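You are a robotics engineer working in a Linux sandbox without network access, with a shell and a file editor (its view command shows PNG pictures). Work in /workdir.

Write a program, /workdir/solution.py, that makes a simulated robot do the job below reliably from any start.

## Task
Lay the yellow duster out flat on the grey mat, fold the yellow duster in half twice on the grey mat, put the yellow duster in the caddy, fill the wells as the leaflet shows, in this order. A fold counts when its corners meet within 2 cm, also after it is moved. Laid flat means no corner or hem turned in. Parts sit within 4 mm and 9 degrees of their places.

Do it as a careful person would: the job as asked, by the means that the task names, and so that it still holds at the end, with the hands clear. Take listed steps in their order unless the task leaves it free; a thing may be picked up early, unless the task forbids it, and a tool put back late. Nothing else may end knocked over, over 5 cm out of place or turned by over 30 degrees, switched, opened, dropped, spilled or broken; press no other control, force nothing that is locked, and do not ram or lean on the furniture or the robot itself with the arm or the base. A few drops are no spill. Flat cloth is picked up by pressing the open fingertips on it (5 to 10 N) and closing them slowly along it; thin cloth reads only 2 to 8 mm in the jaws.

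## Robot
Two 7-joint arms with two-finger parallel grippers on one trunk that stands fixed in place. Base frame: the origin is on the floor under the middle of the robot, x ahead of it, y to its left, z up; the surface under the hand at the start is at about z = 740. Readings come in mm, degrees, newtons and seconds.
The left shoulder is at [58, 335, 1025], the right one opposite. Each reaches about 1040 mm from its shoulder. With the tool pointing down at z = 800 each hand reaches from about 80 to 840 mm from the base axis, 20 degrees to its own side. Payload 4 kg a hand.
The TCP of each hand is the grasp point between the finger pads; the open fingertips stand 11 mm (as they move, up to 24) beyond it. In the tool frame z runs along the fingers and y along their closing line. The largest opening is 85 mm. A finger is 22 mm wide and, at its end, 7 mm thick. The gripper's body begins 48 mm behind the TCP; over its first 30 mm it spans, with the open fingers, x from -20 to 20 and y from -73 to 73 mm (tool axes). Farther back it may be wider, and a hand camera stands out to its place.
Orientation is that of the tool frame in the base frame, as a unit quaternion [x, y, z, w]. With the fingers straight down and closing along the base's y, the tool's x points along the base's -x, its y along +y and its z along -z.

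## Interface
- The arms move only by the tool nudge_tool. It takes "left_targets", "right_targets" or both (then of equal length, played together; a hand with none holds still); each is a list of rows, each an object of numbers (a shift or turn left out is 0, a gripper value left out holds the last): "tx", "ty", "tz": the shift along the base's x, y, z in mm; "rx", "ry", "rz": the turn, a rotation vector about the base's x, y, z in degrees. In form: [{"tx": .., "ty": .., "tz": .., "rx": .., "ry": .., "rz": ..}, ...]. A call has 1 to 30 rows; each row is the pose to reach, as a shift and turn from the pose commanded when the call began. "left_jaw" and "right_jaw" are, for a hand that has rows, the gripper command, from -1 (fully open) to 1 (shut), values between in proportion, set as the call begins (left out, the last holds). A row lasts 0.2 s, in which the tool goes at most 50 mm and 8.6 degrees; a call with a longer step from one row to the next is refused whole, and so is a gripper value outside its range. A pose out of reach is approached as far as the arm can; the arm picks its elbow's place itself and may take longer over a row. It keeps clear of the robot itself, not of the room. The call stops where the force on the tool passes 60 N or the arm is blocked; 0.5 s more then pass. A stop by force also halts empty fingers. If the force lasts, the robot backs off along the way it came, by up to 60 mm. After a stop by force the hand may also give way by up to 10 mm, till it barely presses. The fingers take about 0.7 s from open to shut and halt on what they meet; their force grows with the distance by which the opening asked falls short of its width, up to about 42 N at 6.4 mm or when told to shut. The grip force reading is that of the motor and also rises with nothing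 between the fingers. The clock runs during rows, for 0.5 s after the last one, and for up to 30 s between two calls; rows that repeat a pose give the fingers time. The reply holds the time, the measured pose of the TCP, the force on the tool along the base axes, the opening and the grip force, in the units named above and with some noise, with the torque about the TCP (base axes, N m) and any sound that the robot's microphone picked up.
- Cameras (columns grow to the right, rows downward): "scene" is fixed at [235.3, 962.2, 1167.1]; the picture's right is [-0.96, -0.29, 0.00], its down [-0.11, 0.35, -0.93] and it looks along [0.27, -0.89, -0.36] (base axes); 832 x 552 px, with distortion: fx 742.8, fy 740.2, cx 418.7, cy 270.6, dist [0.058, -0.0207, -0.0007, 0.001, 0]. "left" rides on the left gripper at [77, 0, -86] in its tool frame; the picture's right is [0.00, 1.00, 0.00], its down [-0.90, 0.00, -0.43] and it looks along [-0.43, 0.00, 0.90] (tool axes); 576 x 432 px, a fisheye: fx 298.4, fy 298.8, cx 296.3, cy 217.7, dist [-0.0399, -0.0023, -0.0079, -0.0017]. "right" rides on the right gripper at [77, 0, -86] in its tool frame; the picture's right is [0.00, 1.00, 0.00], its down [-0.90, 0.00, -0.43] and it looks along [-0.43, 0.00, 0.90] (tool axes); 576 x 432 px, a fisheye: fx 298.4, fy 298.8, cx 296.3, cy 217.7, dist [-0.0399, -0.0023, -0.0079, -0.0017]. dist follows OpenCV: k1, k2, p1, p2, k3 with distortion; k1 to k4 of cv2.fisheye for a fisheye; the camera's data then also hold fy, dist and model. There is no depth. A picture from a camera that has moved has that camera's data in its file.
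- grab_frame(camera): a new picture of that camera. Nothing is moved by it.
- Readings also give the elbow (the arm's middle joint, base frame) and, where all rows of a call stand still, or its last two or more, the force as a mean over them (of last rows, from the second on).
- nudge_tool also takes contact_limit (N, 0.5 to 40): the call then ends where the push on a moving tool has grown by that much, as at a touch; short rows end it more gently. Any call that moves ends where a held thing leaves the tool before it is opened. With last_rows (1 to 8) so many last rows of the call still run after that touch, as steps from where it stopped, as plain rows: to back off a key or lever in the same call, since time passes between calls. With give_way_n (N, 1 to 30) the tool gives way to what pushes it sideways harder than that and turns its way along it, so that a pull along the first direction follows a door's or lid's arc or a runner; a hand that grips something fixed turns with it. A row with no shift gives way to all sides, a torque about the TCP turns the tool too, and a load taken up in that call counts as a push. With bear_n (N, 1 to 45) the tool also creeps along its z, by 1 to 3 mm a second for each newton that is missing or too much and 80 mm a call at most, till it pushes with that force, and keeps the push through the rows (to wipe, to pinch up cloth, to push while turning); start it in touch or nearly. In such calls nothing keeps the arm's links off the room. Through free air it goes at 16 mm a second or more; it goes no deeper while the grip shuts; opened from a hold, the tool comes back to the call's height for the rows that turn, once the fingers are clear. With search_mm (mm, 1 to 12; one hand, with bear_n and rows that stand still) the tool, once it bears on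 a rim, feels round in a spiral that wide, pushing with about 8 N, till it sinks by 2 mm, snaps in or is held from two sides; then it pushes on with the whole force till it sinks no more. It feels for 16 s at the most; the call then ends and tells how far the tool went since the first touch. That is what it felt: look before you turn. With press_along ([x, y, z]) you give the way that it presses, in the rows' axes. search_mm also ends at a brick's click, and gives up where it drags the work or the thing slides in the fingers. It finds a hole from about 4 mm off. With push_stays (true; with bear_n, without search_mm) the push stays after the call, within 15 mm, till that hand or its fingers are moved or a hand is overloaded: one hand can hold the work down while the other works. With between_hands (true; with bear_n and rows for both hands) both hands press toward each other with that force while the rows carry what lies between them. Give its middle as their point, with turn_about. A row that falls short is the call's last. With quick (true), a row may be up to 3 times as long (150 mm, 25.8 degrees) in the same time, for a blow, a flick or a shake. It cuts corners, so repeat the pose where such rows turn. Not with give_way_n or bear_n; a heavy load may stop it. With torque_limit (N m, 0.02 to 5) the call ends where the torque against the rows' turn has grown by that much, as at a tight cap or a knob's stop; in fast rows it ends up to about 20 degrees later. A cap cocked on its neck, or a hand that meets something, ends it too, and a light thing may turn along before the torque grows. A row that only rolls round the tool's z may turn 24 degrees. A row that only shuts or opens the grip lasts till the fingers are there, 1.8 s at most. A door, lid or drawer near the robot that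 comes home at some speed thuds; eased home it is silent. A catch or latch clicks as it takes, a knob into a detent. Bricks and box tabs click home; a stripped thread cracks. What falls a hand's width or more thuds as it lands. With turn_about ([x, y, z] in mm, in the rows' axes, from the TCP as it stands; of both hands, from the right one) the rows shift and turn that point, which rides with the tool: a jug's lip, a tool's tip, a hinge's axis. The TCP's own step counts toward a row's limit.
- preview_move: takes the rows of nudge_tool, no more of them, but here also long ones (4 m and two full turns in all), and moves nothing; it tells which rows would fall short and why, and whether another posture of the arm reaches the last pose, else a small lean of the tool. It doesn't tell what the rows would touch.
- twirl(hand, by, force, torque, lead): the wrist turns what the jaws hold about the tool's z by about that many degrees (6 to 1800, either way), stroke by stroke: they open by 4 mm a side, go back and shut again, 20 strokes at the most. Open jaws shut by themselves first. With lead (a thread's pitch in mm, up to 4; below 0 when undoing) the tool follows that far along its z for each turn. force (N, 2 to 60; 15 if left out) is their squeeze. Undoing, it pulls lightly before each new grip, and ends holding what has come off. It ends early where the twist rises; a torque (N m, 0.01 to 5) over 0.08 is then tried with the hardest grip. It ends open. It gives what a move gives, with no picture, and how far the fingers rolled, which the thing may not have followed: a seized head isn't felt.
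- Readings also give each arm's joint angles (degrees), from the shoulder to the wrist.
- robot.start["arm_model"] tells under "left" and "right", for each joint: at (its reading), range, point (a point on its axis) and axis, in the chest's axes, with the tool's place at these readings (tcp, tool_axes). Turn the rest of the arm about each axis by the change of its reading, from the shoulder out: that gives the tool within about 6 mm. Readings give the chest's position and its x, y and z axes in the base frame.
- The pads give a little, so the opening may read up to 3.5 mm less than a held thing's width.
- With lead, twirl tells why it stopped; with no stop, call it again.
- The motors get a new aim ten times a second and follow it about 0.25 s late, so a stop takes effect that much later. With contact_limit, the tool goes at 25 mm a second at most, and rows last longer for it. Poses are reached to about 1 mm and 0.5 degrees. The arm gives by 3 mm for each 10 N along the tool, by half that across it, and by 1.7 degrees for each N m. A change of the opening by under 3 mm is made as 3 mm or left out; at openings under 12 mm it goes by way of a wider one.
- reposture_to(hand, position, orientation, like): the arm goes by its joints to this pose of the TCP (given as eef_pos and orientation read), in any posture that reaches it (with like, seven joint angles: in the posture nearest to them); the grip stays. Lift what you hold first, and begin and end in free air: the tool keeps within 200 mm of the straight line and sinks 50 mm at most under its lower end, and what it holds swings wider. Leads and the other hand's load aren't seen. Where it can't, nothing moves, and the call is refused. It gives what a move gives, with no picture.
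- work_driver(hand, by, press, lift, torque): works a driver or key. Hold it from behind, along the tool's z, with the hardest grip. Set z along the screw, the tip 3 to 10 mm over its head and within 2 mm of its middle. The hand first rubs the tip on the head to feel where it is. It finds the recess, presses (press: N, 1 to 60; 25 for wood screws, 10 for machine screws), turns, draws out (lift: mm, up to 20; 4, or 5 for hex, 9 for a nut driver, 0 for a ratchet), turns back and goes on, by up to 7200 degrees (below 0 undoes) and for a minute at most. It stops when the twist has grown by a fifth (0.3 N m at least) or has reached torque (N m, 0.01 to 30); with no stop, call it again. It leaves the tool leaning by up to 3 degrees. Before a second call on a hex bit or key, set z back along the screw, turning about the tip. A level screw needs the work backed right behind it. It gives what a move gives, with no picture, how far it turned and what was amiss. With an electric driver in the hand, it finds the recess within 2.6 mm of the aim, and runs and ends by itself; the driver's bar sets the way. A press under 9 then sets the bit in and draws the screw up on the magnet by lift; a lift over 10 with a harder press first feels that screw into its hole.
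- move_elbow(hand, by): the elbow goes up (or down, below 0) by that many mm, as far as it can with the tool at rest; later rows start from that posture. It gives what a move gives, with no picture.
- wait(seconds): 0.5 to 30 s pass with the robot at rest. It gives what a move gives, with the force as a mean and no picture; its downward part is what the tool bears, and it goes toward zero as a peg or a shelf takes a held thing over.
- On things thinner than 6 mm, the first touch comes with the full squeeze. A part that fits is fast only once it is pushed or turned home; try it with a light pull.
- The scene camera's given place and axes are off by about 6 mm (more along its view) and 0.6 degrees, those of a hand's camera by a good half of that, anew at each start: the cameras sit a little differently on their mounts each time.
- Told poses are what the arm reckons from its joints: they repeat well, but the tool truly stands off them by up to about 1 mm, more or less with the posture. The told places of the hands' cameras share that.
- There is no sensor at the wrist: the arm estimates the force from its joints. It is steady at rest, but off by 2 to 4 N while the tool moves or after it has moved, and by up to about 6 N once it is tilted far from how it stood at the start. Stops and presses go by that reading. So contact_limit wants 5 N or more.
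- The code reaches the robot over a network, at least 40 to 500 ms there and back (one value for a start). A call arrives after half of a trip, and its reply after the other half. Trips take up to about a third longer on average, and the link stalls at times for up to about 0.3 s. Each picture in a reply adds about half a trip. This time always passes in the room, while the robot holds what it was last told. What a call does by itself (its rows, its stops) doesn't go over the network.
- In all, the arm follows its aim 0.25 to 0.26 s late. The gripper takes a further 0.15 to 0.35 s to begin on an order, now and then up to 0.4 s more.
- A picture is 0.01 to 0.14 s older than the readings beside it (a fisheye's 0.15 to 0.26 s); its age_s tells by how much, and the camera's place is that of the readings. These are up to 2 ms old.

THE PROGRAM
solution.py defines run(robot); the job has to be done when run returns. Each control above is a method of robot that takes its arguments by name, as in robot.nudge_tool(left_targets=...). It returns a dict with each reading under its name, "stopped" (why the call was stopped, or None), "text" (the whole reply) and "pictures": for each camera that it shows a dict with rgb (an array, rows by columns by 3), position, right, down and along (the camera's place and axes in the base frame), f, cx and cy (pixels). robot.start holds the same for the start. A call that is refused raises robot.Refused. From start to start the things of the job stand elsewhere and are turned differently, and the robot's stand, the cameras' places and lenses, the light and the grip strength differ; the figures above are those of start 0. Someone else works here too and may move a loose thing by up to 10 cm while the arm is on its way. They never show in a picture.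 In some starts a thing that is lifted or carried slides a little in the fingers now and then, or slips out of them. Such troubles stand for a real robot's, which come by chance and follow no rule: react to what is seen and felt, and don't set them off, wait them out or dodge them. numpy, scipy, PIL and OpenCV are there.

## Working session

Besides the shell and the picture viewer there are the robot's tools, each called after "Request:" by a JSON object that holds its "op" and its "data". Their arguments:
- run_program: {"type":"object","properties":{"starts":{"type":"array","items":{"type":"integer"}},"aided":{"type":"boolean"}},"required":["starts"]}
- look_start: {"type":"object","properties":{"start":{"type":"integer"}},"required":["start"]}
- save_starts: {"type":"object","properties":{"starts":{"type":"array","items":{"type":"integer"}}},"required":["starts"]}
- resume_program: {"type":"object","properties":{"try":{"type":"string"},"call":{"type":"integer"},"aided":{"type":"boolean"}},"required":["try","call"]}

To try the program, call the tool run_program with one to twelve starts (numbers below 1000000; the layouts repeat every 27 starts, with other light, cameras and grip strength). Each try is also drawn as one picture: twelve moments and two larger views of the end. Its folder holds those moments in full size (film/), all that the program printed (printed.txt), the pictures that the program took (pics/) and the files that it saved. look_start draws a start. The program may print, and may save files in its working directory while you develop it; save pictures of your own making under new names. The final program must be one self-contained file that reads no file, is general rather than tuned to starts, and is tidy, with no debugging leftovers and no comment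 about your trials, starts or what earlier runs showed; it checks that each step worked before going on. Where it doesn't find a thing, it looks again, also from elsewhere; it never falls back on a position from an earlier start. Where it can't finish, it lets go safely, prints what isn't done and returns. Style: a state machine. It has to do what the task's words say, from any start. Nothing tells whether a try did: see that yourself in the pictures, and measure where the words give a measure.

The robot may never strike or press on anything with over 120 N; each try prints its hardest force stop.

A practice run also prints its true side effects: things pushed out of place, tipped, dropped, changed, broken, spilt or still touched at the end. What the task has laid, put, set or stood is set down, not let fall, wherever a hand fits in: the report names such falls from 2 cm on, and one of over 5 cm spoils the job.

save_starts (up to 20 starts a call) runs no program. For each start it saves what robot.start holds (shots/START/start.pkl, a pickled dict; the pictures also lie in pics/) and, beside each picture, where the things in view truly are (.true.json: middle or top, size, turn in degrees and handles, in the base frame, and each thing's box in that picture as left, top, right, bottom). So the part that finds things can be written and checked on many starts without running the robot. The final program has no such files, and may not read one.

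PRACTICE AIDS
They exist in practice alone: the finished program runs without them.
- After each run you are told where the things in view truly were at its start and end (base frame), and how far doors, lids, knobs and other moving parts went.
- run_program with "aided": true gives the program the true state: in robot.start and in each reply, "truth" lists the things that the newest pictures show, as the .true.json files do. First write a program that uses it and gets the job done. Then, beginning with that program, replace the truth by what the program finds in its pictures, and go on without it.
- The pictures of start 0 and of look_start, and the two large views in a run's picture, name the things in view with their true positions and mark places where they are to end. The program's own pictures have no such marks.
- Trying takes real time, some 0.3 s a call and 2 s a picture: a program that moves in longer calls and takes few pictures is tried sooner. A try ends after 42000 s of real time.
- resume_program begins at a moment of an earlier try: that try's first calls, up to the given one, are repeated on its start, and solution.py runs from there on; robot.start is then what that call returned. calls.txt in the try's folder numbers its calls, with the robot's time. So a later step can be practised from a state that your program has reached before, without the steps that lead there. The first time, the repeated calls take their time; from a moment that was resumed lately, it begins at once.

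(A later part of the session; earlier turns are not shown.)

Request:
{"op": "run_program", "data": {"starts": [736,737,738,739,740,741,742,743,744,745,724,733], "aided": true}}

```text
start 736: the program ran to its end; ended at 524 s after 331 calls; force stops 0; side effects: none; picture: runs/126_start736/film.png
truly, at the start (base frame, mm): yellow duster middle [687.0, -351.0, 741.0], its own corners [[878.0, -463.0, 741.0], [801.0, -171.0, 742.0], [506.0, -242.0, 741.0], [583.0, -535.0, 740.0]], 100% lying open; grey mat top [482.0, -50.0, 744.0], turned -92.0 degrees; caddy top [437.0, 276.0, 746.0], turned -91.0 degrees; caddy middle [486.0, 275.0, 755.0], turned -91.0 degrees; silver paint bottle middle [515.0, 438.0, 783.0], turned -90.0 degrees; gold paint bottle middle [584.0, 473.0, 783.0], turned -135.0 degrees; black paint bottle middle [482.0, 582.0, 755.0], turned -178.0 degrees; white glue bottle middle [464.0, 429.0, 792.0], turned 159.0 degrees; red paint dauber middle [337.0, 417.0, 776.0], turned -123.0 degrees; blue paint dauber middle [340.0, 508.0, 776.0], turned 118.0 degrees; green paint dauber middle [662.0, 419.0, 751.0], turned 90.0 degrees; orange paint dauber middle [402.0, 527.0, 776.0], turned 140.0 degrees; bottle board middle [480.0, 470.0, 743.0], turned -90.0 degrees; grey mat middle [482.0, -50.0, 742.0], turned -92.0 degrees; caddy leaflet middle [795.0, 300.0, 873.0], turned -88.0 degrees
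truly, at the end (base frame, mm): yellow duster middle [410.0, -49.0, 746.0], its own corners [[477.0, -205.0, 746.0], [485.0, 95.0, 748.0], [486.0, 96.0, 745.0], [477.0, -199.0, 745.0]], 52% lying open; grey mat top [483.0, -50.0, 744.0], turned -92.0 degrees; caddy top [437.0, 276.0, 746.0], turned -91.0 degrees; caddy middle [486.0, 275.0, 755.0], turned -91.0 degrees; silver paint bottle middle [515.0, 438.0, 783.0], turned -90.0 degrees; gold paint bottle middle [584.0, 473.0, 783.0], turned -135.0 degrees; black paint bottle middle [482.0, 582.0, 755.0], turned -178.0 degrees; white glue bottle middle [464.0, 429.0, 792.0], turned 159.0 degrees; red paint dauber middle [337.0, 417.0, 776.0], turned -123.0 degrees; blue paint dauber middle [340.0, 508.0, 776.0], turned 118.0 degrees; green paint dauber middle [662.0, 419.0, 751.0], turned 90.0 degrees; orange paint dauber middle [402.0, 527.0, 776.0], turned 140.0 degrees; grey mat middle [483.0, -50.0, 742.0], turned -92.0 degrees; caddy leaflet middle [795.0, 300.0, 873.0], turned -88.0 degrees; bottle board middle [480.0, 470.0, 743.0], turned -90.0 degrees

start 737: the program ran to its end; ended at 666 s after 343 calls; force stops 0; side effects: none; picture: runs/126_start737/film.png
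truly, at the start (base frame, mm): yellow duster middle [806.0, -322.0, 741.0], its own corners [[1006.0, -413.0, 741.0], [899.0, -130.0, 742.0], [618.0, -243.0, 741.0], [726.0, -499.0, 765.0]], 100% lying open; grey mat top [632.0, -6.0, 744.0], turned -91.0 degrees; caddy top [561.0, 310.0, 746.0], turned -87.0 degrees; caddy middle [610.0, 313.0, 755.0], turned -87.0 degrees; silver paint bottle middle [665.0, 536.0, 783.0], turned -173.0 degrees; gold paint bottle middle [767.0, 496.0, 783.0], turned -158.0 degrees; black paint bottle middle [643.0, 587.0, 783.0], turned 135.0 degrees; white glue bottle middle [618.0, 492.0, 792.0], turned -92.0 degrees; red paint dauber middle [442.0, 541.0, 751.0], turned 89.0 degrees; blue paint dauber middle [574.0, 434.0, 751.0], turned -114.0 degrees; green paint dauber middle [720.0, 442.0, 766.0], turned -137.0 degrees; orange paint dauber middle [553.0, 528.0, 776.0], turned -152.0 degrees; grey mat middle [632.0, -6.0, 742.0], turned -91.0 degrees; bottle board middle [623.0, 524.0, 743.0], turned -87.0 degrees
truly, at the end (base frame, mm): yellow duster middle [536.0, -9.0, 746.0], its own corners [[607.0, -166.0, 746.0], [603.0, 133.0, 748.0], [609.0, 139.0, 747.0], [608.0, -154.0, 745.0]], 53% lying open; grey mat top [633.0, -6.0, 744.0], turned -91.0 degrees; caddy top [561.0, 310.0, 746.0], turned -87.0 degrees; caddy middle [610.0, 313.0, 755.0], turned -87.0 degrees; silver paint bottle middle [665.0, 536.0, 783.0], turned -173.0 degrees; gold paint bottle middle [767.0, 496.0, 783.0], turned -158.0 degrees; black paint bottle middle [643.0, 587.0, 783.0], turned 135.0 degrees; white glue bottle middle [618.0, 492.0, 792.0], turned -92.0 degrees; red paint dauber middle [442.0, 541.0, 751.0], turned 89.0 degrees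; blue paint dauber middle [574.0, 434.0, 751.0], turned -114.0 degrees; green paint dauber middle [720.0, 442.0, 766.0], turned -137.0 degrees; orange paint dauber middle [553.0, 528.0, 776.0], turned -152.0 degrees; grey mat middle [633.0, -6.0, 742.0], turned -91.0 degrees; caddy leaflet middle [973.0, 221.0, 873.0], turned -102.0 degrees; bottle board middle [623.0, 524.0, 743.0], turned -87.0 degrees

start 738: the program ran to its end; ended at 539 s after 327 calls; force stops 0; side effects: none; picture: runs/126_start738/film.png
truly, at the start (base frame, mm): yellow duster middle [714.0, -509.0, 741.0], its own corners [[901.0, -627.0, 741.0], [831.0, -332.0, 742.0], [535.0, -398.0, 741.0], [627.0, -639.0, 768.0]], 100% lying open; grey mat top [588.0, -143.0, 744.0], turned -90.0 degrees; caddy top [540.0, 159.0, 746.0], turned -90.0 degrees; caddy middle [589.0, 159.0, 755.0], turned -90.0 degrees; silver paint bottle middle [627.0, 378.0, 783.0], turned 75.0 degrees; gold paint bottle middle [518.0, 357.0, 783.0], turned -142.0 degrees; black paint bottle middle [614.0, 430.0, 783.0], turned 176.0 degrees; white glue bottle middle [695.0, 343.0, 792.0], turned 29.0 degrees; red paint dauber middle [422.0, 399.0, 751.0], turned 85.0 degrees; blue paint dauber middle [469.0, 442.0, 776.0], turned 94.0 degrees; green paint dauber middle [737.0, 434.0, 770.0], turned 46.0 degrees; orange paint dauber middle [625.0, 326.0, 776.0], turned -13.0 degrees; bottle board middle [598.0, 376.0, 743.0], turned -99.0 degrees; grey mat middle [588.0, -143.0, 742.0], turned -90.0 degrees; caddy leaflet middle [903.0, 184.0, 873.0], turned -90.0 degrees
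truly, at the end (base frame, mm): yellow duster middle [511.0, -137.0, 746.0], its own corners [[577.0, -296.0, 745.0], [588.0, 4.0, 749.0], [586.0, 8.0, 745.0], [581.0, -287.0, 745.0]], 53% lying open; grey mat top [588.0, -143.0, 744.0], turned -90.0 degrees; caddy top [540.0, 159.0, 746.0], turned -90.0 degrees; caddy middle [589.0, 159.0, 755.0], turned -90.0 degrees; silver paint bottle middle [627.0, 378.0, 783.0], turned 75.0 degrees; gold paint bottle middle [518.0, 357.0, 783.0], turned -142.0 degrees; black paint bottle middle [614.0, 430.0, 783.0], turned 176.0 degrees; white glue bottle middle [695.0, 343.0, 792.0], turned 29.0 degrees; red paint dauber middle [422.0, 399.0, 751.0], turned 85.0 degrees; blue paint dauber middle [469.0, 442.0, 776.0], turned 94.0 degrees; green paint dauber middle [737.0, 434.0, 770.0], turned 46.0 degrees; orange paint dauber middle [625.0, 326.0, 776.0], turned -13.0 degrees; grey mat middle [588.0, -143.0, 742.0], turned -90.0 degrees; caddy leaflet middle [903.0, 184.0, 873.0], turned -90.0 degrees; bottle board middle [598.0, 376.0, 743.0], turned -99.0 degrees

start 739: the program ran to its end; ended at 532 s after 324 calls; force stops 0; side effects: none; picture: runs/126_start739/film.png
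truly, at the start (base frame, mm): yellow duster middle [681.0, -390.0, 741.0], its own corners [[900.0, -426.0, 741.0], [719.0, -183.0, 742.0], [473.0, -359.0, 741.0], [657.0, -496.0, 749.0]], 100% lying open; grey mat top [497.0, -66.0, 744.0], turned -87.0 degrees; caddy top [411.0, 263.0, 746.0], turned -96.0 degrees; caddy middle [460.0, 258.0, 755.0], turned -96.0 degrees; silver paint bottle middle [453.0, 573.0, 755.0], turned -3.0 degrees; gold paint bottle middle [533.0, 435.0, 783.0], turned -100.0 degrees; black paint bottle middle [560.0, 504.0, 783.0], turned -108.0 degrees; white glue bottle middle [701.0, 447.0, 757.0], turned -94.0 degrees; red paint dauber middle [385.0, 460.0, 776.0], turned -145.0 degrees; blue paint dauber middle [322.0, 512.0, 770.0], turned -168.0 degrees; green paint dauber middle [361.0, 417.0, 776.0], turned -72.0 degrees; orange paint dauber middle [383.0, 521.0, 776.0], turned 82.0 degrees; grey mat middle [497.0, -66.0, 742.0], turned -87.0 degrees; bottle board middle [480.0, 470.0, 743.0], turned -90.0 degrees
truly, at the end (base frame, mm): yellow duster middle [423.0, -72.0, 746.0], its own corners [[504.0, -222.0, 746.0], [484.0, 79.0, 749.0], [486.0, 81.0, 746.0], [503.0, -215.0, 745.0]], 52% lying open; grey mat top [497.0, -66.0, 744.0], turned -87.0 degrees; caddy top [411.0, 263.0, 746.0], turned -96.0 degrees; caddy middle [460.0, 258.0, 755.0], turned -96.0 degrees; silver paint bottle middle [453.0, 573.0, 755.0], turned -3.0 degrees; gold paint bottle middle [533.0, 435.0, 783.0], turned -100.0 degrees; black paint bottle middle [560.0, 504.0, 783.0], turned -108.0 degrees; white glue bottle middle [701.0, 447.0, 757.0], turned -94.0 degrees; red paint dauber middle [385.0, 460.0, 776.0], turned -145.0 degrees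; blue paint dauber middle [322.0, 512.0, 770.0], turned -168.0 degrees; green paint dauber middle [361.0, 417.0, 776.0], turned -72.0 degrees; orange paint dauber middle [383.0, 521.0, 776.0], turned 82.0 degrees; grey mat middle [497.0, -66.0, 742.0], turned -87.0 degrees; caddy leaflet middle [819.0, 188.0, 873.0], turned -84.0 degrees; bottle board middle [480.0, 470.0, 743.0], turned -90.0 degrees

start 740: the program ran to its end; ended at 574 s after 333 calls; force stops 0; side effects: none; picture: runs/126_start740/film.png
truly, at the start (base frame, mm): yellow duster middle [735.0, -456.0, 741.0], its own corners [[940.0, -537.0, 741.0], [815.0, -262.0, 742.0], [538.0, -385.0, 741.0], [680.0, -541.0, 749.0]], 98% lying open; grey mat top [595.0, -101.0, 744.0], turned -86.0 degrees; caddy top [531.0, 220.0, 746.0], turned -90.0 degrees; caddy middle [580.0, 220.0, 755.0], turned -90.0 degrees; silver paint bottle middle [399.0, 395.0, 755.0], turned -94.0 degrees; gold paint bottle middle [690.0, 476.0, 783.0], turned -159.0 degrees; black paint bottle middle [716.0, 368.0, 783.0], turned -123.0 degrees; white glue bottle middle [648.0, 557.0, 757.0], turned -7.0 degrees; red paint dauber middle [423.0, 445.0, 770.0], turned -60.0 degrees; blue paint dauber middle [628.0, 443.0, 776.0], turned 170.0 degrees; green paint dauber middle [520.0, 338.0, 769.0], turned 103.0 degrees; orange paint dauber middle [580.0, 337.0, 770.0], turned 56.0 degrees; grey mat middle [595.0, -101.0, 742.0], turned -86.0 degrees
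truly, at the end (base frame, mm): yellow duster middle [508.0, -95.0, 746.0], its own corners [[585.0, -248.0, 747.0], [573.0, 52.0, 748.0], [573.0, 55.0, 745.0], [587.0, -242.0, 746.0]], 51% lying open; grey mat top [595.0, -101.0, 744.0], turned -86.0 degrees; caddy top [531.0, 220.0, 746.0], turned -90.0 degrees; caddy middle [580.0, 220.0, 755.0], turned -90.0 degrees; silver paint bottle middle [399.0, 395.0, 755.0], turned -94.0 degrees; gold paint bottle middle [690.0, 476.0, 783.0], turned -159.0 degrees; black paint bottle middle [716.0, 368.0, 783.0], turned -123.0 degrees; white glue bottle middle [648.0, 557.0, 757.0], turned -7.0 degrees; red paint dauber middle [423.0, 445.0, 770.0], turned -60.0 degrees; blue paint dauber middle [628.0, 443.0, 776.0], turned 170.0 degrees; green paint dauber middle [520.0, 338.0, 769.0], turned 103.0 degrees; orange paint dauber middle [580.0, 337.0, 770.0], turned 56.0 degrees; grey mat middle [595.0, -101.0, 742.0], turned -86.0 degrees; caddy leaflet middle [908.0, 171.0, 873.0], turned -87.0 degrees; bottle board middle [595.0, 421.0, 743.0], turned -93.0 degrees

start 741: the program ran to its end; ended at 864 s after 431 calls; force stops 0; side effects: none; picture: runs/126_start741/film.png
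truly, at the start (base frame, mm): yellow duster middle [648.0, -307.0, 741.0], its own corners [[828.0, -436.0, 741.0], [778.0, -138.0, 742.0], [478.0, -182.0, 745.0], [528.0, -480.0, 741.0]], 100% lying open; grey mat top [490.0, -22.0, 744.0], turned -88.0 degrees; caddy top [446.0, 322.0, 746.0], turned -93.0 degrees; caddy middle [495.0, 319.0, 755.0], turned -93.0 degrees; silver paint bottle middle [366.0, 499.0, 783.0], turned -55.0 degrees; gold paint bottle middle [452.0, 579.0, 783.0], turned -13.0 degrees; black paint bottle middle [551.0, 499.0, 783.0], turned -14.0 degrees; white glue bottle middle [679.0, 522.0, 772.0], turned 68.0 degrees; red paint dauber middle [583.0, 583.0, 776.0], turned -178.0 degrees; blue paint dauber middle [338.0, 558.0, 776.0], turned 150.0 degrees; green paint dauber middle [390.0, 635.0, 751.0], turned -176.0 degrees; orange paint dauber middle [429.0, 528.0, 776.0], turned -91.0 degrees; grey mat middle [490.0, -22.0, 742.0], turned -88.0 degrees; bottle board middle [468.0, 527.0, 743.0], turned -87.0 degrees; caddy leaflet middle [807.0, 350.0, 873.0], turned -86.0 degrees
truly, at the end (base frame, mm): yellow duster middle [418.0, -28.0, 746.0], its own corners [[494.0, -181.0, 752.0], [483.0, 118.0, 751.0], [486.0, 122.0, 745.0], [493.0, -171.0, 750.0]], 52% lying open; grey mat top [490.0, -22.0, 744.0], turned -88.0 degrees; caddy top [446.0, 322.0, 746.0], turned -93.0 degrees; caddy middle [495.0, 319.0, 755.0], turned -93.0 degrees; silver paint bottle middle [366.0, 499.0, 783.0], turned -55.0 degrees; gold paint bottle middle [452.0, 579.0, 783.0], turned -13.0 degrees; black paint bottle middle [551.0, 499.0, 783.0], turned -14.0 degrees; white glue bottle middle [679.0, 522.0, 772.0], turned 68.0 degrees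; red paint dauber middle [583.0, 583.0, 776.0], turned -178.0 degrees; blue paint dauber middle [338.0, 558.0, 776.0], turned 150.0 degrees; green paint dauber middle [390.0, 635.0, 751.0], turned -176.0 degrees; orange paint dauber middle [429.0, 528.0, 776.0], turned -91.0 degrees; grey mat middle [490.0, -22.0, 742.0], turned -88.0 degrees; caddy leaflet middle [807.0, 350.0, 873.0], turned -86.0 degrees; bottle board middle [468.0, 527.0, 743.0], turned -87.0 degrees

start 742: the program ran to its end; ended at 633 s after 339 calls; force stops 0; side effects: none; picture: runs/126_start742/film.png
truly, at the start (base frame, mm): yellow duster middle [786.0, -355.0, 740.0], its own corners [[957.0, -493.0, 739.0], [923.0, -192.0, 742.0], [622.0, -225.0, 741.0], [667.0, -494.0, 704.0]], 100% lying open; grey mat top [592.0, -7.0, 744.0], turned -94.0 degrees; caddy top [560.0, 335.0, 746.0], turned -90.0 degrees; caddy middle [609.0, 335.0, 755.0], turned -90.0 degrees; silver paint bottle middle [532.0, 494.0, 783.0], turned 15.0 degrees; gold paint bottle middle [663.0, 577.0, 783.0], turned 151.0 degrees; black paint bottle middle [592.0, 584.0, 783.0], turned -35.0 degrees; white glue bottle middle [680.0, 496.0, 792.0], turned -94.0 degrees; red paint dauber middle [523.0, 599.0, 776.0], turned 40.0 degrees; blue paint dauber middle [754.0, 498.0, 751.0], turned 88.0 degrees; green paint dauber middle [609.0, 486.0, 776.0], turned 121.0 degrees; orange paint dauber middle [456.0, 556.0, 776.0], turned -38.0 degrees; grey mat middle [592.0, -7.0, 742.0], turned -94.0 degrees
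truly, at the end (base frame, mm): yellow duster middle [508.0, 8.0, 746.0], its own corners [[569.0, -151.0, 746.0], [586.0, 150.0, 748.0], [586.0, 153.0, 745.0], [571.0, -148.0, 745.0]], 52% lying open; grey mat top [593.0, -7.0, 744.0], turned -94.0 degrees; caddy top [560.0, 335.0, 746.0], turned -90.0 degrees; caddy middle [609.0, 335.0, 755.0], turned -90.0 degrees; silver paint bottle middle [532.0, 494.0, 783.0], turned 15.0 degrees; gold paint bottle middle [663.0, 577.0, 783.0], turned 151.0 degrees; black paint bottle middle [592.0, 584.0, 783.0], turned -35.0 degrees; white glue bottle middle [680.0, 496.0, 792.0], turned -94.0 degrees; red paint dauber middle [523.0, 599.0, 776.0], turned 40.0 degrees; blue paint dauber middle [754.0, 498.0, 751.0], turned 88.0 degrees; green paint dauber middle [609.0, 486.0, 776.0], turned 121.0 degrees; orange paint dauber middle [456.0, 556.0, 776.0], turned -38.0 degrees; grey mat middle [593.0, -7.0, 742.0], turned -94.0 degrees; caddy leaflet middle [924.0, 304.0, 873.0], turned -92.0 degrees; bottle board middle [577.0, 536.0, 743.0], turned -94.0 degrees

start 743: the program ran to its end; ended at 539 s after 327 calls; force stops 0; side effects: none; picture: runs/126_start743/film.png
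truly, at the start (base frame, mm): yellow duster middle [827.0, -425.0, 741.0], its own corners [[1011.0, -545.0, 741.0], [949.0, -252.0, 742.0], [652.0, -308.0, 741.0], [714.0, -597.0, 732.0]], 100% lying open; grey mat top [641.0, -110.0, 744.0], turned -87.0 degrees; caddy top [577.0, 206.0, 746.0], turned -90.0 degrees; caddy middle [626.0, 207.0, 755.0], turned -90.0 degrees; silver paint bottle middle [556.0, 330.0, 773.0], turned 21.0 degrees; gold paint bottle middle [720.0, 382.0, 783.0], turned -38.0 degrees; black paint bottle middle [487.0, 478.0, 783.0], turned 78.0 degrees; white glue bottle middle [847.0, 419.0, 757.0], turned 83.0 degrees; red paint dauber middle [684.0, 515.0, 751.0], turned 179.0 degrees; blue paint dauber middle [531.0, 432.0, 776.0], turned -104.0 degrees; green paint dauber middle [641.0, 515.0, 751.0], turned 1.0 degrees; orange paint dauber middle [612.0, 366.0, 776.0], turned -115.0 degrees; bottle board middle [630.0, 420.0, 743.0], turned -90.0 degrees; grey mat middle [641.0, -110.0, 742.0], turned -87.0 degrees
truly, at the end (base frame, mm): yellow duster middle [546.0, -114.0, 745.0], its own corners [[627.0, -264.0, 745.0], [610.0, 35.0, 745.0], [609.0, 36.0, 745.0], [625.0, -255.0, 745.0]], 52% lying open; grey mat top [641.0, -110.0, 744.0], turned -87.0 degrees; caddy top [577.0, 206.0, 746.0], turned -90.0 degrees; caddy middle [626.0, 207.0, 755.0], turned -90.0 degrees; silver paint bottle middle [556.0, 330.0, 773.0], turned 21.0 degrees; gold paint bottle middle [720.0, 382.0, 783.0], turned -38.0 degrees; black paint bottle middle [487.0, 478.0, 783.0], turned 78.0 degrees; white glue bottle middle [847.0, 419.0, 757.0], turned 83.0 degrees; red paint dauber middle [684.0, 515.0, 751.0], turned 179.0 degrees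; blue paint dauber middle [531.0, 432.0, 776.0], turned -104.0 degrees; green paint dauber middle [641.0, 515.0, 751.0], turned 1.0 degrees; orange paint dauber middle [612.0, 366.0, 776.0], turned -115.0 degrees; grey mat middle [641.0, -110.0, 742.0], turned -87.0 degrees; bottle board middle [630.0, 420.0, 743.0], turned -90.0 degrees; caddy leaflet middle [976.0, 243.0, 873.0], turned -97.0 degrees

start 744: the program ran to its end; ended at 591 s after 325 calls; force stops 0; side effects: none; picture: runs/126_start744/film.png
truly, at the start (base frame, mm): yellow duster middle [539.0, -368.0, 741.0], its own corners [[748.0, -438.0, 741.0], [611.0, -168.0, 745.0], [339.0, -302.0, 741.0], [476.0, -543.0, 709.0]], 100% lying open; grey mat top [432.0, -71.0, 744.0], turned -90.0 degrees; caddy top [392.0, 263.0, 746.0], turned -91.0 degrees; caddy middle [441.0, 262.0, 755.0], turned -91.0 degrees; silver paint bottle middle [409.0, 580.0, 755.0], turned -2.0 degrees; gold paint bottle middle [552.0, 576.0, 755.0], turned -5.0 degrees; black paint bottle middle [471.0, 589.0, 755.0], turned 178.0 degrees; white glue bottle middle [524.0, 471.0, 792.0], turned -59.0 degrees; red paint dauber middle [610.0, 406.0, 751.0], turned 89.0 degrees; blue paint dauber middle [447.0, 476.0, 776.0], turned -124.0 degrees; green paint dauber middle [341.0, 441.0, 776.0], turned 83.0 degrees; orange paint dauber middle [302.0, 582.0, 751.0], turned -178.0 degrees; grey mat middle [432.0, -71.0, 742.0], turned -90.0 degrees; bottle board middle [430.0, 470.0, 743.0], turned -90.0 degrees; caddy leaflet middle [761.0, 240.0, 873.0], turned -87.0 degrees
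truly, at the end (base frame, mm): yellow duster middle [361.0, -72.0, 746.0], its own corners [[432.0, -228.0, 745.0], [434.0, 73.0, 748.0], [434.0, 76.0, 746.0], [431.0, -220.0, 745.0]], 52% lying open; grey mat top [432.0, -71.0, 744.0], turned -90.0 degrees; caddy top [392.0, 263.0, 746.0], turned -91.0 degrees; caddy middle [441.0, 262.0, 755.0], turned -91.0 degrees; silver paint bottle middle [409.0, 580.0, 755.0], turned -2.0 degrees; gold paint bottle middle [552.0, 576.0, 755.0], turned -5.0 degrees; black paint bottle middle [471.0, 589.0, 755.0], turned 178.0 degrees; white glue bottle middle [524.0, 471.0, 792.0], turned -59.0 degrees; red paint dauber middle [610.0, 406.0, 751.0], turned 89.0 degrees; blue paint dauber middle [447.0, 476.0, 776.0], turned -124.0 degrees; green paint dauber middle [341.0, 441.0, 776.0], turned 83.0 degrees; orange paint dauber middle [302.0, 582.0, 751.0], turned -178.0 degrees; grey mat middle [432.0, -71.0, 742.0], turned -90.0 degrees; caddy leaflet middle [761.0, 240.0, 873.0], turned -87.0 degrees; bottle board middle [430.0, 470.0, 743.0], turned -90.0 degrees

start 745: the program ran to its end; ended at 549 s after 330 calls; force stops 0; side effects: none; picture: runs/126_start745/film.png
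truly, at the start (base frame, mm): yellow duster middle [748.0, -341.0, 741.0], its own corners [[927.0, -468.0, 741.0], [874.0, -170.0, 742.0], [576.0, -224.0, 741.0], [636.0, -499.0, 765.0]], 100% lying open; grey mat top [533.0, -19.0, 744.0], turned -92.0 degrees; caddy top [503.0, 311.0, 746.0], turned -91.0 degrees; caddy middle [552.0, 310.0, 755.0], turned -91.0 degrees; silver paint bottle middle [565.0, 488.0, 783.0], turned -90.0 degrees; gold paint bottle middle [420.0, 543.0, 783.0], turned -97.0 degrees; black paint bottle middle [724.0, 488.0, 755.0], turned -90.0 degrees; white glue bottle middle [438.0, 489.0, 792.0], turned -126.0 degrees; red paint dauber middle [587.0, 552.0, 776.0], turned -175.0 degrees; blue paint dauber middle [709.0, 578.0, 751.0], turned 90.0 degrees; green paint dauber middle [372.0, 499.0, 770.0], turned 180.0 degrees; orange paint dauber middle [508.0, 615.0, 751.0], turned 179.0 degrees; grey mat middle [533.0, -19.0, 742.0], turned -92.0 degrees; bottle board middle [530.0, 520.0, 743.0], turned -90.0 degrees
truly, at the end (base frame, mm): yellow duster middle [461.0, -15.0, 745.0], its own corners [[528.0, -173.0, 747.0], [537.0, 128.0, 748.0], [537.0, 130.0, 745.0], [530.0, -164.0, 745.0]], 52% lying open; grey mat top [533.0, -19.0, 744.0], turned -92.0 degrees; caddy top [503.0, 311.0, 746.0], turned -91.0 degrees; caddy middle [552.0, 310.0, 755.0], turned -91.0 degrees; silver paint bottle middle [565.0, 488.0, 783.0], turned -90.0 degrees; gold paint bottle middle [420.0, 543.0, 783.0], turned -97.0 degrees; black paint bottle middle [724.0, 488.0, 755.0], turned -90.0 degrees; white glue bottle middle [438.0, 489.0, 792.0], turned -126.0 degrees; red paint dauber middle [587.0, 552.0, 776.0], turned -175.0 degrees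; blue paint dauber middle [709.0, 578.0, 751.0], turned 90.0 degrees; green paint dauber middle [372.0, 499.0, 770.0], turned 180.0 degrees; orange paint dauber middle [508.0, 615.0, 751.0], turned 179.0 degrees; grey mat middle [533.0, -19.0, 742.0], turned -92.0 degrees; caddy leaflet middle [873.0, 272.0, 873.0], turned -79.0 degrees; bottle board middle [530.0, 520.0, 743.0], turned -90.0 degrees

start 724: the program ran to its end; ended at 559 s after 328 calls; force stops 0; side effects: none; picture: runs/126_start724/film.png
truly, at the start (base frame, mm): yellow duster middle [771.0, -455.0, 740.0], its own corners [[966.0, -560.0, 741.0], [877.0, -271.0, 742.0], [585.0, -356.0, 741.0], [685.0, -599.0, 763.0]], 100% lying open; grey mat top [595.0, -124.0, 744.0], turned -86.0 degrees; caddy top [528.0, 214.0, 746.0], turned -88.0 degrees; caddy middle [577.0, 216.0, 755.0], turned -88.0 degrees; silver paint bottle middle [631.0, 457.0, 783.0], turned 150.0 degrees; gold paint bottle middle [711.0, 435.0, 783.0], turned -167.0 degrees; black paint bottle middle [493.0, 527.0, 755.0], turned 178.0 degrees; white glue bottle middle [606.0, 376.0, 792.0], turned 28.0 degrees; red paint dauber middle [495.0, 362.0, 776.0], turned 30.0 degrees; blue paint dauber middle [698.0, 525.0, 751.0], turned 178.0 degrees; green paint dauber middle [453.0, 441.0, 776.0], turned 150.0 degrees; orange paint dauber middle [720.0, 377.0, 776.0], turned -115.0 degrees; grey mat middle [595.0, -124.0, 742.0], turned -86.0 degrees; bottle board middle [587.0, 419.0, 743.0], turned -88.0 degrees
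truly, at the end (base frame, mm): yellow duster middle [507.0, -123.0, 745.0], its own corners [[589.0, -274.0, 746.0], [569.0, 26.0, 747.0], [569.0, 29.0, 745.0], [590.0, -264.0, 745.0]], 52% lying open; grey mat top [595.0, -124.0, 744.0], turned -86.0 degrees; caddy top [528.0, 214.0, 746.0], turned -88.0 degrees; caddy middle [577.0, 216.0, 755.0], turned -88.0 degrees; silver paint bottle middle [631.0, 457.0, 783.0], turned 150.0 degrees; gold paint bottle middle [711.0, 435.0, 783.0], turned -167.0 degrees; black paint bottle middle [493.0, 527.0, 755.0], turned 178.0 degrees; white glue bottle middle [606.0, 376.0, 792.0], turned 28.0 degrees; red paint dauber middle [495.0, 362.0, 776.0], turned 30.0 degrees; blue paint dauber middle [698.0, 525.0, 751.0], turned 178.0 degrees; green paint dauber middle [453.0, 441.0, 776.0], turned 150.0 degrees; orange paint dauber middle [720.0, 377.0, 776.0], turned -115.0 degrees; grey mat middle [595.0, -124.0, 742.0], turned -86.0 degrees; bottle board middle [587.0, 419.0, 743.0], turned -88.0 degrees; caddy leaflet middle [917.0, 268.0, 873.0], turned -95.0 degrees

start 733: the program ran to its end; ended at 589 s after 341 calls; force stops 0; side effects: none; picture: runs/126_start733/film.png
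truly, at the start (base frame, mm): yellow duster middle [841.0, -373.0, 740.0], its own corners [[994.0, -534.0, 741.0], [1001.0, -232.0, 742.0], [698.0, -219.0, 741.0], [690.0, -521.0, 741.0]], 100% lying open; grey mat top [635.0, -36.0, 744.0], turned -90.0 degrees; caddy top [581.0, 270.0, 746.0], turned -90.0 degrees; caddy middle [630.0, 270.0, 755.0], turned -90.0 degrees; silver paint bottle middle [824.0, 424.0, 755.0], turned 91.0 degrees; gold paint bottle middle [724.0, 511.0, 783.0], turned 76.0 degrees; black paint bottle middle [653.0, 533.0, 783.0], turned -126.0 degrees; white glue bottle middle [486.0, 496.0, 792.0], turned 146.0 degrees; red paint dauber middle [534.0, 386.0, 770.0], turned 103.0 degrees; blue paint dauber middle [526.0, 446.0, 776.0], turned 13.0 degrees; green paint dauber middle [452.0, 444.0, 751.0], turned -96.0 degrees; orange paint dauber middle [694.0, 386.0, 770.0], turned 22.0 degrees; grey mat middle [635.0, -36.0, 742.0], turned -90.0 degrees
truly, at the end (base frame, mm): yellow duster middle [543.0, -38.0, 745.0], its own corners [[615.0, -195.0, 745.0], [615.0, 107.0, 749.0], [615.0, 110.0, 745.0], [616.0, -183.0, 746.0]], 53% lying open; grey mat top [636.0, -36.0, 744.0], turned -90.0 degrees; caddy top [581.0, 270.0, 746.0], turned -90.0 degrees; caddy middle [630.0, 270.0, 755.0], turned -90.0 degrees; silver paint bottle middle [824.0, 424.0, 755.0], turned 91.0 degrees; gold paint bottle middle [724.0, 511.0, 783.0], turned 76.0 degrees; black paint bottle middle [653.0, 533.0, 783.0], turned -126.0 degrees; white glue bottle middle [486.0, 496.0, 792.0], turned 146.0 degrees; red paint dauber middle [534.0, 386.0, 770.0], turned 103.0 degrees; blue paint dauber middle [526.0, 446.0, 776.0], turned 13.0 degrees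; green paint dauber middle [452.0, 444.0, 751.0], turned -96.0 degrees; orange paint dauber middle [694.0, 386.0, 770.0], turned 22.0 degrees; grey mat middle [636.0, -36.0, 742.0], turned -90.0 degrees; caddy leaflet middle [950.0, 232.0, 873.0], turned -93.0 degrees; bottle board middle [630.0, 470.0, 743.0], turned -90.0 degrees
```

```bash
cd /workdir; for d in runs/126_*; do echo $d; grep "^#> crease\|^!!\|^#> strip" $d/log.txt | tr '\n' ';' | sed 's/#> //g'; echo; echo "  stretches: $(grep -c '^## stretch' $d/log.txt) lays $(grep -c '^## lay_flat' $d/log.txt) None: $(grep '^#> corners' $d/log.txt | grep -c None)"; grep "^## check_strip" $d/log.txt | head -1; done
```

```text
runs/126_start724
crease [-1.8  5.4] 1.9 1.9;crease [0.4 4.8] 1.9 1.9;crease [3.6 0.9] 1.9 1.9;crease [1.8 1.6] 1.9 1.9;crease [0.8 7.2] 1.9 1.9;strip 6 -5 2;strip 0 -4 -1;
  stretches: 10 lays 1 None: 0
## check_strip 303 [[-12, -151, 1], [-8, 150, 2], [-15, 153, 1], [-13, -140, 1]] top 14 open 0.52
runs/126_start733
crease [0.7 5.9] 2.0 2.0;crease [-4.4  4.2] 2.0 2.0;crease [-3.6  5.2] 2.0 2.0;crease [-5.4  3.9] 2.0 2.0;crease [-1.4  5. ] 2.0 2.0;strip 4 -6 -1;strip 0 -4 3;strip 0 -5 -2;
  stretches: 10 lays 1 None: 0
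## check_strip 301 [[-18, -160, 1], [-16, 142, 3], [-22, 146, 1], [-21, -147, 1]] top 14 open 0.53
runs/126_start736
crease [-4.1  5.8] 1.9 1.9;crease [0.6 5.5] 1.9 1.9;crease [1.4 4.7] 1.9 1.9;crease [-0.2  3.3] 1.9 1.9;crease [-4.2  2.3] 1.9 1.9;strip 8 -9 0;strip 0 -3 0;
  stretches: 10 lays 1 None: 0
## check_strip 305 [[-1, -161, 1], [7, 139, 3], [-2, 146, 1], [-1, -149, 1]] top 15 open 0.52
runs/126_start737
crease [0.7 5.9] 1.6 2.1;crease [-3.6  0. ] 2.1 2.1;crease [1.8 2.7] 2.1 2.1;crease [1.5 4.2] 2.1 2.1;crease [-3.3  3. ] 2.1 2.1;strip 6 -8 1;strip 4 0 -1;strip 0 -8 -1;
  stretches: 10 lays 1 None: 0
## check_strip 303 [[-20, -163, 1], [-18, 137, 4], [-25, 144, 2], [-22, -149, 1]] top 15 open 0.53
runs/126_start738
crease [-1.1  9.7] 2.1 2.1;crease [2.7 5.7] 2.1 2.1;crease [-2.4  3.3] 2.1 2.1;crease [1.7 5.3] 2.1 2.1;crease [2.6 3.6] 2.1 2.1;strip 0 -2 6;strip 0 -8 -3;
  stretches: 10 lays 1 None: 0
## check_strip 302 [[-2, -150, 2], [-3, 150, 4], [-3, 150, 1], [-6, -145, 1]] top 13 open 0.52
runs/126_start739
crease [-2.5  6.5] 1.9 1.9;crease [1.6 3. ] 1.9 1.9;crease [-0.2  2.2] 1.9 1.9;crease [2.7 3.9] 1.9 1.9;crease [1.6 3.1] 1.9 1.9;strip 10 -8 2;strip 0 -7 -1;
  stretches: 10 lays 1 None: 0
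## check_strip 299 [[3, -160, 1], [7, 141, 1], [-3, 147, 1], [-2, -149, 1]] top 15 open 0.52
runs/126_start740
crease [-1.9  5.7] 2.0 2.0;crease [-1.6 -0.8] 2.0 2.0;crease [ 2.5 -0.8] 2.0 2.0;crease [1.9 0.5] 2.0 2.0;crease [0.4 1.7] 2.0 2.0;strip 4 0 6;strip 0 -6 -4;
  stretches: 10 lays 1 None: 0
## check_strip 307 [[-9, -141, 2], [-11, 160, 4], [-13, 158, 1], [-16, -139, 1]] top 14 open 0.51
runs/126_start741
crease [27.1 16.3] 2.1 2.1;crease [10.9 13.6] 2.1 2.1;crease [10.   0.7] 2.1 2.1;crease [16.3 13.6] 2.1 2.1;crease [ 5.9 15.7] 2.1 2.1;strip 4 -11 0;strip 4 0 1;strip 0 -10 0;
  stretches: 16 lays 2 None: 0
## check_strip 389 [[3, -162, 5], [8, 138, 7], [1, 144, 1], [0, -149, 4]] top 15 open 0.52
runs/126_start742
crease [-5.2  5.7] 2.0 2.0;crease [-3.1  6.2] 2.0 2.0;crease [0.4 7.5] 2.0 2.0;crease [0.4 7.9] 2.0 2.0;crease [ 0.5 11.5] 2.0 2.0;strip 5 -6 6;strip 0 -5 -2;
  stretches: 11 lays 1 None: 0
## check_strip 314 [[-5, -146, 2], [-10, 156, 3], [-17, 159, 1], [-11, -142, 1]] top 14 open 0.52
runs/126_start743
crease [-7.5  4.5] 1.9 1.5;crease [-7.2  2.2] 1.9 1.9;crease [-8.1  0.2] 1.9 1.9;crease [-4.1  4.1] 1.9 1.9;crease [-4.1  0.5] 1.9 1.9;strip 2 -5 1;
  stretches: 11 lays 1 None: 0
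## check_strip 317 [[-21, -153, 1], [-22, 146, 1], [-23, 147, 1], [-23, -144, 1]] top 14 open 0.52
runs/126_start744
crease [-4.9  4. ] 1.9 1.9;crease [-0.4  3.6] 1.9 1.9;crease [1.3 3.9] 1.9 1.9;crease [0.2 2.4] 1.9 1.9;crease [-3.1  1.6] 1.9 1.9;strip 4 -7 2;strip 0 -6 0;
  stretches: 10 lays 1 None: 0
## check_strip 299 [[3, -159, 1], [7, 142, 2], [1, 148, 1], [0, -148, 1]] top 14 open 0.53
runs/126_start745
crease [-2.2  1.8] 2.0 2.0;crease [-1.5  2.4] 2.0 2.0;crease [0.4 4.8] 2.0 2.0;crease [0.7 5.2] 2.0 2.0;crease [1.7 0.4] 2.0 2.0;strip 6 -6 2;strip 0 -5 -3;
  stretches: 10 lays 1 None: 0
## check_strip 304 [[3, -157, 1], [6, 145, 3], [0, 148, 1], [2, -146, 1]] top 15 open 0.52
```

```bash
cd /workdir; grep "^##\|^#>\|^!!" runs/126_start741/log.txt | cut -c1-170 | head -90; cat dev/sheet.py
```

```text
## survey 0 [[323, -426, -3], [284, -126, -2], [-18, -159, 1], [22, -459, -3]] top 2 open 1.00
## find_duster 11 [[326, -424, -3], [285, -124, -2], [-16, -159, 1], [25, -459, -3]] top 2 open 1.00
## clear_corners 13 [[326, -424, -3], [285, -124, -2], [-16, -159, 1], [25, -459, -3]] top 2 open 1.00
## find_duster 18 [[302, -424, -3], [288, -122, -2], [-15, -129, 1], [-3, -430, -3]] top 2 open 1.00
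## clear_corners 22 [[302, -424, -3], [288, -122, -2], [-15, -129, 1], [-3, -430, -3]] top 2 open 1.00
## lay_flat 22 [[302, -424, -3], [288, -122, -2], [-15, -129, 1], [-3, -430, -3]] top 2 open 1.00
## check_flat 45 [[167, -108, 1], [148, 159, 1], [-133, 186, 17], [-78, -99, 1]] top 26 open 0.83
#> [273. 297. 296. 270.] [12. 25. 17.  3.] 0.766
## stretch 52 [[167, -108, 1], [148, 159, 1], [-133, 186, 17], [-78, -99, 1]] top 26 open 0.83
## check_flat 58 [[180, -119, 1], [154, 157, 1], [-128, 180, 16], [-74, -104, 1]] top 17 open 0.90
#> [270. 296. 297. 272.] [10. 14.  8.  5.] 0.824
## stretch 65 [[180, -119, 1], [154, 157, 1], [-128, 180, 16], [-74, -104, 1]] top 17 open 0.90
## check_flat 70 [[120, -171, 1], [134, 120, 10], [-148, 143, 1], [-90, -111, 1]] top 20 open 0.91
#> [293. 285. 285. 243.] [ 9. -1. 14.  4.] 0.842
## stretch 73 [[120, -171, 1], [134, 120, 10], [-148, 143, 1], [-90, -111, 1]] top 20 open 0.91
## check_flat 78 [[128, -174, 1], [124, 112, 8], [-156, 137, 3], [-95, -109, 1]] top 19 open 0.90
#> [284. 283. 275. 257.] [14.  2.  1.  2.] 0.83
## stretch 81 [[128, -174, 1], [124, 112, 8], [-156, 137, 3], [-95, -109, 1]] top 19 open 0.90
## check_flat 87 [[152, -150, 1], [148, 148, 6], [-151, 148, 2], [-94, -108, 1]] top 24 open 0.93
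#> [296. 298. 279. 259.] [13.  3. -3.  3.] 0.863
## stretch 94 [[152, -150, 1], [148, 148, 6], [-151, 148, 2], [-94, -108, 1]] top 24 open 0.93
## check_flat 99 [[113, -173, 1], [122, 117, 6], [-174, 123, 2], [-133, -138, 1]] top 21 open 0.93
#> [288. 294. 281. 264.] [11.  0. 10.  5.] 0.852
## stretch 102 [[113, -173, 1], [122, 117, 6], [-174, 123, 2], [-133, -138, 1]] top 21 open 0.93
## check_flat 107 [[152, -154, 1], [149, 145, 6], [-152, 136, 7], [-131, -135, 1]] top 10 open 0.99
#> [298. 301. 271. 295.] [11.  3.  3.  3.] 0.916
## lay_flat 110 [[152, -154, 1], [149, 145, 6], [-152, 136, 7], [-131, -135, 1]] top 10 open 0.99
## check_flat 133 [[169, -106, 1], [147, 162, 1], [-126, 190, 14], [-133, -102, 1]] top 24 open 0.88
#> [273. 289. 295. 297.] [13. 30. 15.  4.] 0.812
## stretch 140 [[169, -106, 1], [147, 162, 1], [-126, 190, 14], [-133, -102, 1]] top 24 open 0.88
## check_flat 145 [[155, -168, 1], [140, 127, 10], [-153, 130, 8], [-148, -168, 1]] top 10 open 1.00
#> [296. 297. 298. 299.] [10.  4.  7.  8.] 0.932
## stretch 152 [[155, -168, 1], [140, 127, 10], [-153, 130, 8], [-148, -168, 1]] top 10 open 1.00
## check_flat 158 [[160, -152, 1], [150, 147, 6], [-149, 146, 4], [-142, -152, 1]] top 6 open 1.00
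#> [297. 298. 296. 299.] [12.  6.  4.  7.] 0.931
## fold_once 161 [[160, -152, 1], [150, 147, 6], [-149, 146, 4], [-142, -152, 1]] top 6 open 1.00
#> corners left [ -0.4 134.6  27.7] [140.62442957 123.63750147   1.        ] [-114.49689077  142.63750147    1.        ]
#> corners right [   8.9 -130.5   28.8] [ 142.92428942 -149.58548353    1.        ] [-108.19703093 -152.58548353    1.        ]
#> crease [27.1 16.3] 2.1 2.1
## check_flat 179 [[142, -151, 1], [131, 145, 4], [-134, 144, 4], [-117, -154, 1]] top 27 open 0.90
#> [294. 263. 299. 256.] [ 9.  9.  0. 72.] 0.821
## stretch 186 [[142, -151, 1], [131, 145, 4], [-134, 144, 4], [-117, -154, 1]] top 27 open 0.90
## check_flat 191 [[151, -152, 1], [151, 148, 6], [-134, 144, 4], [-116, -154, 1]] top 19 open 0.95
#> [299. 283. 298. 265.] [12.  2. -0. 10.] 0.869
## stretch 198 [[151, -152, 1], [151, 148, 6], [-134, 144, 4], [-116, -154, 1]] top 19 open 0.95
## check_flat 203 [[150, -152, 1], [149, 147, 6], [-150, 148, 4], [-146, -153, 1]] top 6 open 1.00
#> [297. 299. 298. 295.] [11.  3.  3.  7.] 0.935
## fold_once 210 [[150, -152, 1], [149, 147, 6], [-150, 148, 4], [-146, -153, 1]] top 6 open 1.00
#> corners left [ -0.  137.5  29.4] [126.0118543  146.52712118   1.        ] [-115.10946604  147.52712118    1.        ]
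#> corners right [   0.8 -130.5   28.9] [ 132.82194374 -153.54082399    1.        ] [-118.29937661 -148.54082399    1.        ]
#> crease [10.9 13.6] 2.1 2.1
## check_flat 229 [[135, -155, 1], [132, 145, 5], [-132, 149, 3], [-127, -152, 1]] top 24 open 0.91
#> [297. 264. 299. 260.] [138.  58. 125. 110.] 0.819
## stretch 236 [[135, -155, 1], [132, 145, 5], [-132, 149, 3], [-127, -152, 1]] top 24 open 0.91
## check_flat 242 [[153, -152, 1], [149, 148, 6], [-131, 149, 3], [-127, -152, 1]] top 15 open 0.96
#> [299. 279. 300. 276.] [10.  4.  0. 10.] 0.883
## stretch 249 [[153, -152, 1], [149, 148, 6], [-131, 149, 3], [-127, -152, 1]] top 15 open 0.96
## check_flat 254 [[153, -152, 1], [148, 148, 6], [-150, 148, 3], [-147, -152, 1]] top 6 open 1.00
#> [298. 295. 299. 297.] [11.  4.  2.  9.] 0.937
## fold_once 261 [[153, -152, 1], [148, 148, 6], [-150, 148, 3], [-147, -152, 1]] top 6 open 1.00
#> corners left [ -1.7 138.5  26.9] [124.34282301 146.57799441   1.        ] [-117.77849733  145.57799441    1.        ]
#> corners right [   1.5 -130.5   27.6] [ 133.52162458 -152.56195952    1.        ] [-131.59969576 -136.56195952    1.        ]
#> crease [10.   0.7] 2.1 2.1
## check_flat 280 [[136, -154, 1], [132, 145, 4], [-133, 148, 3], [-127, -152, 1]] top 24 open 0.91
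#> [297. 263. 297. 262.] [10. 61.  1. 95.] 0.823
## stretch 287 [[136, -154, 1], [132, 145, 4], [-133, 148, 3], [-127, -152, 1]] top 24 open 0.91
## check_flat 292 [[151, -152, 1], [149, 148, 6], [-132, 148, 3], [-127, -152, 1]] top 15 open 0.96
#> [299. 280. 298. 276.] [12.  4.  1.  9.] 0.881
## stretch 299 [[151, -152, 1], [149, 148, 6], [-132, 148, 3], [-127, -152, 1]] top 15 open 0.96
## check_flat 304 [[151, -152, 1], [148, 148, 6], [-147, 149, 3], [-147, -152, 1]] top 9 open 1.00
#> [298. 295. 299. 296.] [12.  4.  2.  8.] 0.934
## fold_once 311 [[151, -152, 1], [148, 148, 6], [-147, 149, 3], [-147, -152, 1]] top 9 open 1.00
#> corners left [  0.  139.2  29.5] [135.06318347 150.2263461    1.        ] [-119.05813688  145.2263461     1.        ]
#> corners right [   1.1 -131.    29.8] [ 135.20666455 -154.05267347    1.        ] [-119.91465579 -149.05267347    1.        ]
#> crease [16.3 13.6] 2.1 2.1
## check_flat 332 [[135, -155, 1], [133, 146, 6], [-133, 148, 2], [-127, -152, 1]] top 24 open 0.91
#> [300. 263. 297. 261.] [11. 29.  0. 45.] 0.826
## stretch 339 [[135, -155, 1], [133, 146, 6], [-133, 148, 2], [-127, -152, 1]] top 24 open 0.91
## check_flat 344 [[151, -153, 1], [150, 147, 6], [-132, 148, 2], [-127, -152, 1]] top 15 open 0.96
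#> [300. 280. 299. 275.] [11.  3.  1. 10.] 0.881
## stretch 351 [[151, -153, 1], [150, 147, 6], [-132, 148, 2], [-127, -152, 1]] top 15 open 0.96
## check_flat 357 [[151, -153, 1], [149, 147, 6], [-149, 149, 3], [-148, -152, 1]] top 7 open 1.00
#> [297. 297. 299. 297.] [12.  4.  2.  7.] 0.937
## fold_once 364 [[151, -153, 1], [149, 147, 6], [-149, 149, 3], [-148, -152, 1]] top 7 open 1.00
#> corners left [  0.6 138.7  27.1] [123.65083246 144.8084123    1.        ] [-116.47048789  146.8084123     1.        ]
#> corners right [   0.8 -131.7   27.4] [ 132.88566579 -153.74329623    1.        ] [-116.23565455 -147.74329623    1.        ]
#> crease [ 5.9 15.7] 2.1 2.1
## check_strip 389 [[3, -162, 5], [8, 138, 7], [1, 144, 1], [0, -149, 4]] top 15 open 0.52
#> strip 4 -11 0
## check_strip 405 [[3, -154, 7], [1, 146, 8], [1, 144, 1], [0, -149, 5]] top 14 open 0.51
import sys,cv2,numpy as np,glob,os
def sheet(d,lo,hi,out='v/a.png',cols=3,scale=0.75):
    fs=[f for f in sorted(glob.glob(d+'/pics/*.png')) if lo<=int(os.path.basename(f)[:3])<=hi]
    ims=[]
    for f in fs:
        im=cv2.resize(cv2.imread(f),(int(576*scale),int(432*scale)),interpolation=cv2.INTER_AREA); cv2.putText(im,os.path.basename(f)[:-4],(4,16),0,0.55,(255,255,255),2); ims.append(im)
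    while len(ims)%cols: ims.append(ims[0]*0)
    cv2.imwrite(out,np.vstack([np.hstack(ims[i:i+cols]) for i in range(0,len(ims),cols)]))
if __name__=='__main__': sheet(sys.argv[1],int(sys.argv[2]),int(sys.argv[3]),*(sys.argv[4:5]))
```

```bash
cd /workdir; ls runs/126_start741/pics | tr '\n' ' '; python dev/sheet.py runs/126_start741 155 230
```

```text
000_left.json 000_left.png 000_right.json 000_right.png 000_scene.json 000_scene.png 005_right.json 005_right.png 008_right.json 008_right.png 012_left.json 012_left.png 015_left.json 015_left.png 019_right.json 019_right.png 028_right.json 028_right.png 031_right.json 031_right.png 037_left.json 037_left.png 045_right.json 045_right.png 065_left.json 065_left.png 067_left.json 067_left.png 070_left.json 070_left.png 081_left.json 081_left.png 083_left.json 083_left.png 086_left.json 086_left.png 095_left.json 095_left.png 105_left.json 105_left.png 115_left.json 115_left.png 118_left.json 118_left.png 120_left.json 120_left.png 129_left.json 129_left.png 139_left.json 139_left.png 143_left.json 143_left.png 152_right.json 152_right.png 168_left.json 168_left.png 170_left.json 170_left.png 172_left.json 172_left.png 181_left.json 181_left.png 183_left.json 183_left.png 186_left.json 186_left.png 196_left.json 196_left.png 211_left.json 211_left.png 212_right.json 212_right.png 218_left.json 218_left.png 221_left.json 221_left.png 223_left.json 223_left.png 231_left.json 231_left.png 234_left.json 234_left.png 236_left.json 236_left.png 244_left.json 244_left.png 247_left.json 247_left.png 249_left.json 249_left.png 265_left.json 265_left.png 266_right.json 266_right.png 272_left.json 272_left.png 274_left.json 274_left.png 276_left.json 276_left.png 286_left.json 286_left.png 288_left.json 288_left.png 290_left.json 290_left.png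 299_left.json 299_left.png 301_left.json 301_left.png 303_left.json 303_left.png 319_left.json 319_left.png 320_right.json 320_right.png 326_left.json 326_left.png 329_left.json 329_left.png 331_left.json 331_left.png 339_left.json 339_left.png 341_left.json 341_left.png 343_left.json 343_left.png 352_left.json 352_left.png 354_left.json 354_left.png 356_left.json 356_left.png 374_left.json 374_left.png 375_right.json 375_right.png 381_left.json 381_left.png 383_left.json 383_left.png 386_left.json 386_left.png 394_left.json 394_left.png 396_left.json 396_left.png 398_left.json 398_left.png 408_left.json 408_left.png 410_left.json 410_left.png 412_left.json 412_left.png 429_left.json 429_left.png 430_right.json 430_right.png 441_left.json 441_left.png 443_left.json 443_left.png 445_left.json 445_left.png 448_left.json 448_left.png 449_right.json 449_right.png 458_left.json 458_left.png 460_left.json 460_left.png 462_left.json 462_left.png 464_left.json 464_left.png 465_right.json 465_right.png 475_left.json 475_left.png 477_left.json 477_left.png 479_left.json 479_left.png 481_left.json 481_left.png 482_right.json 482_right.png 
```

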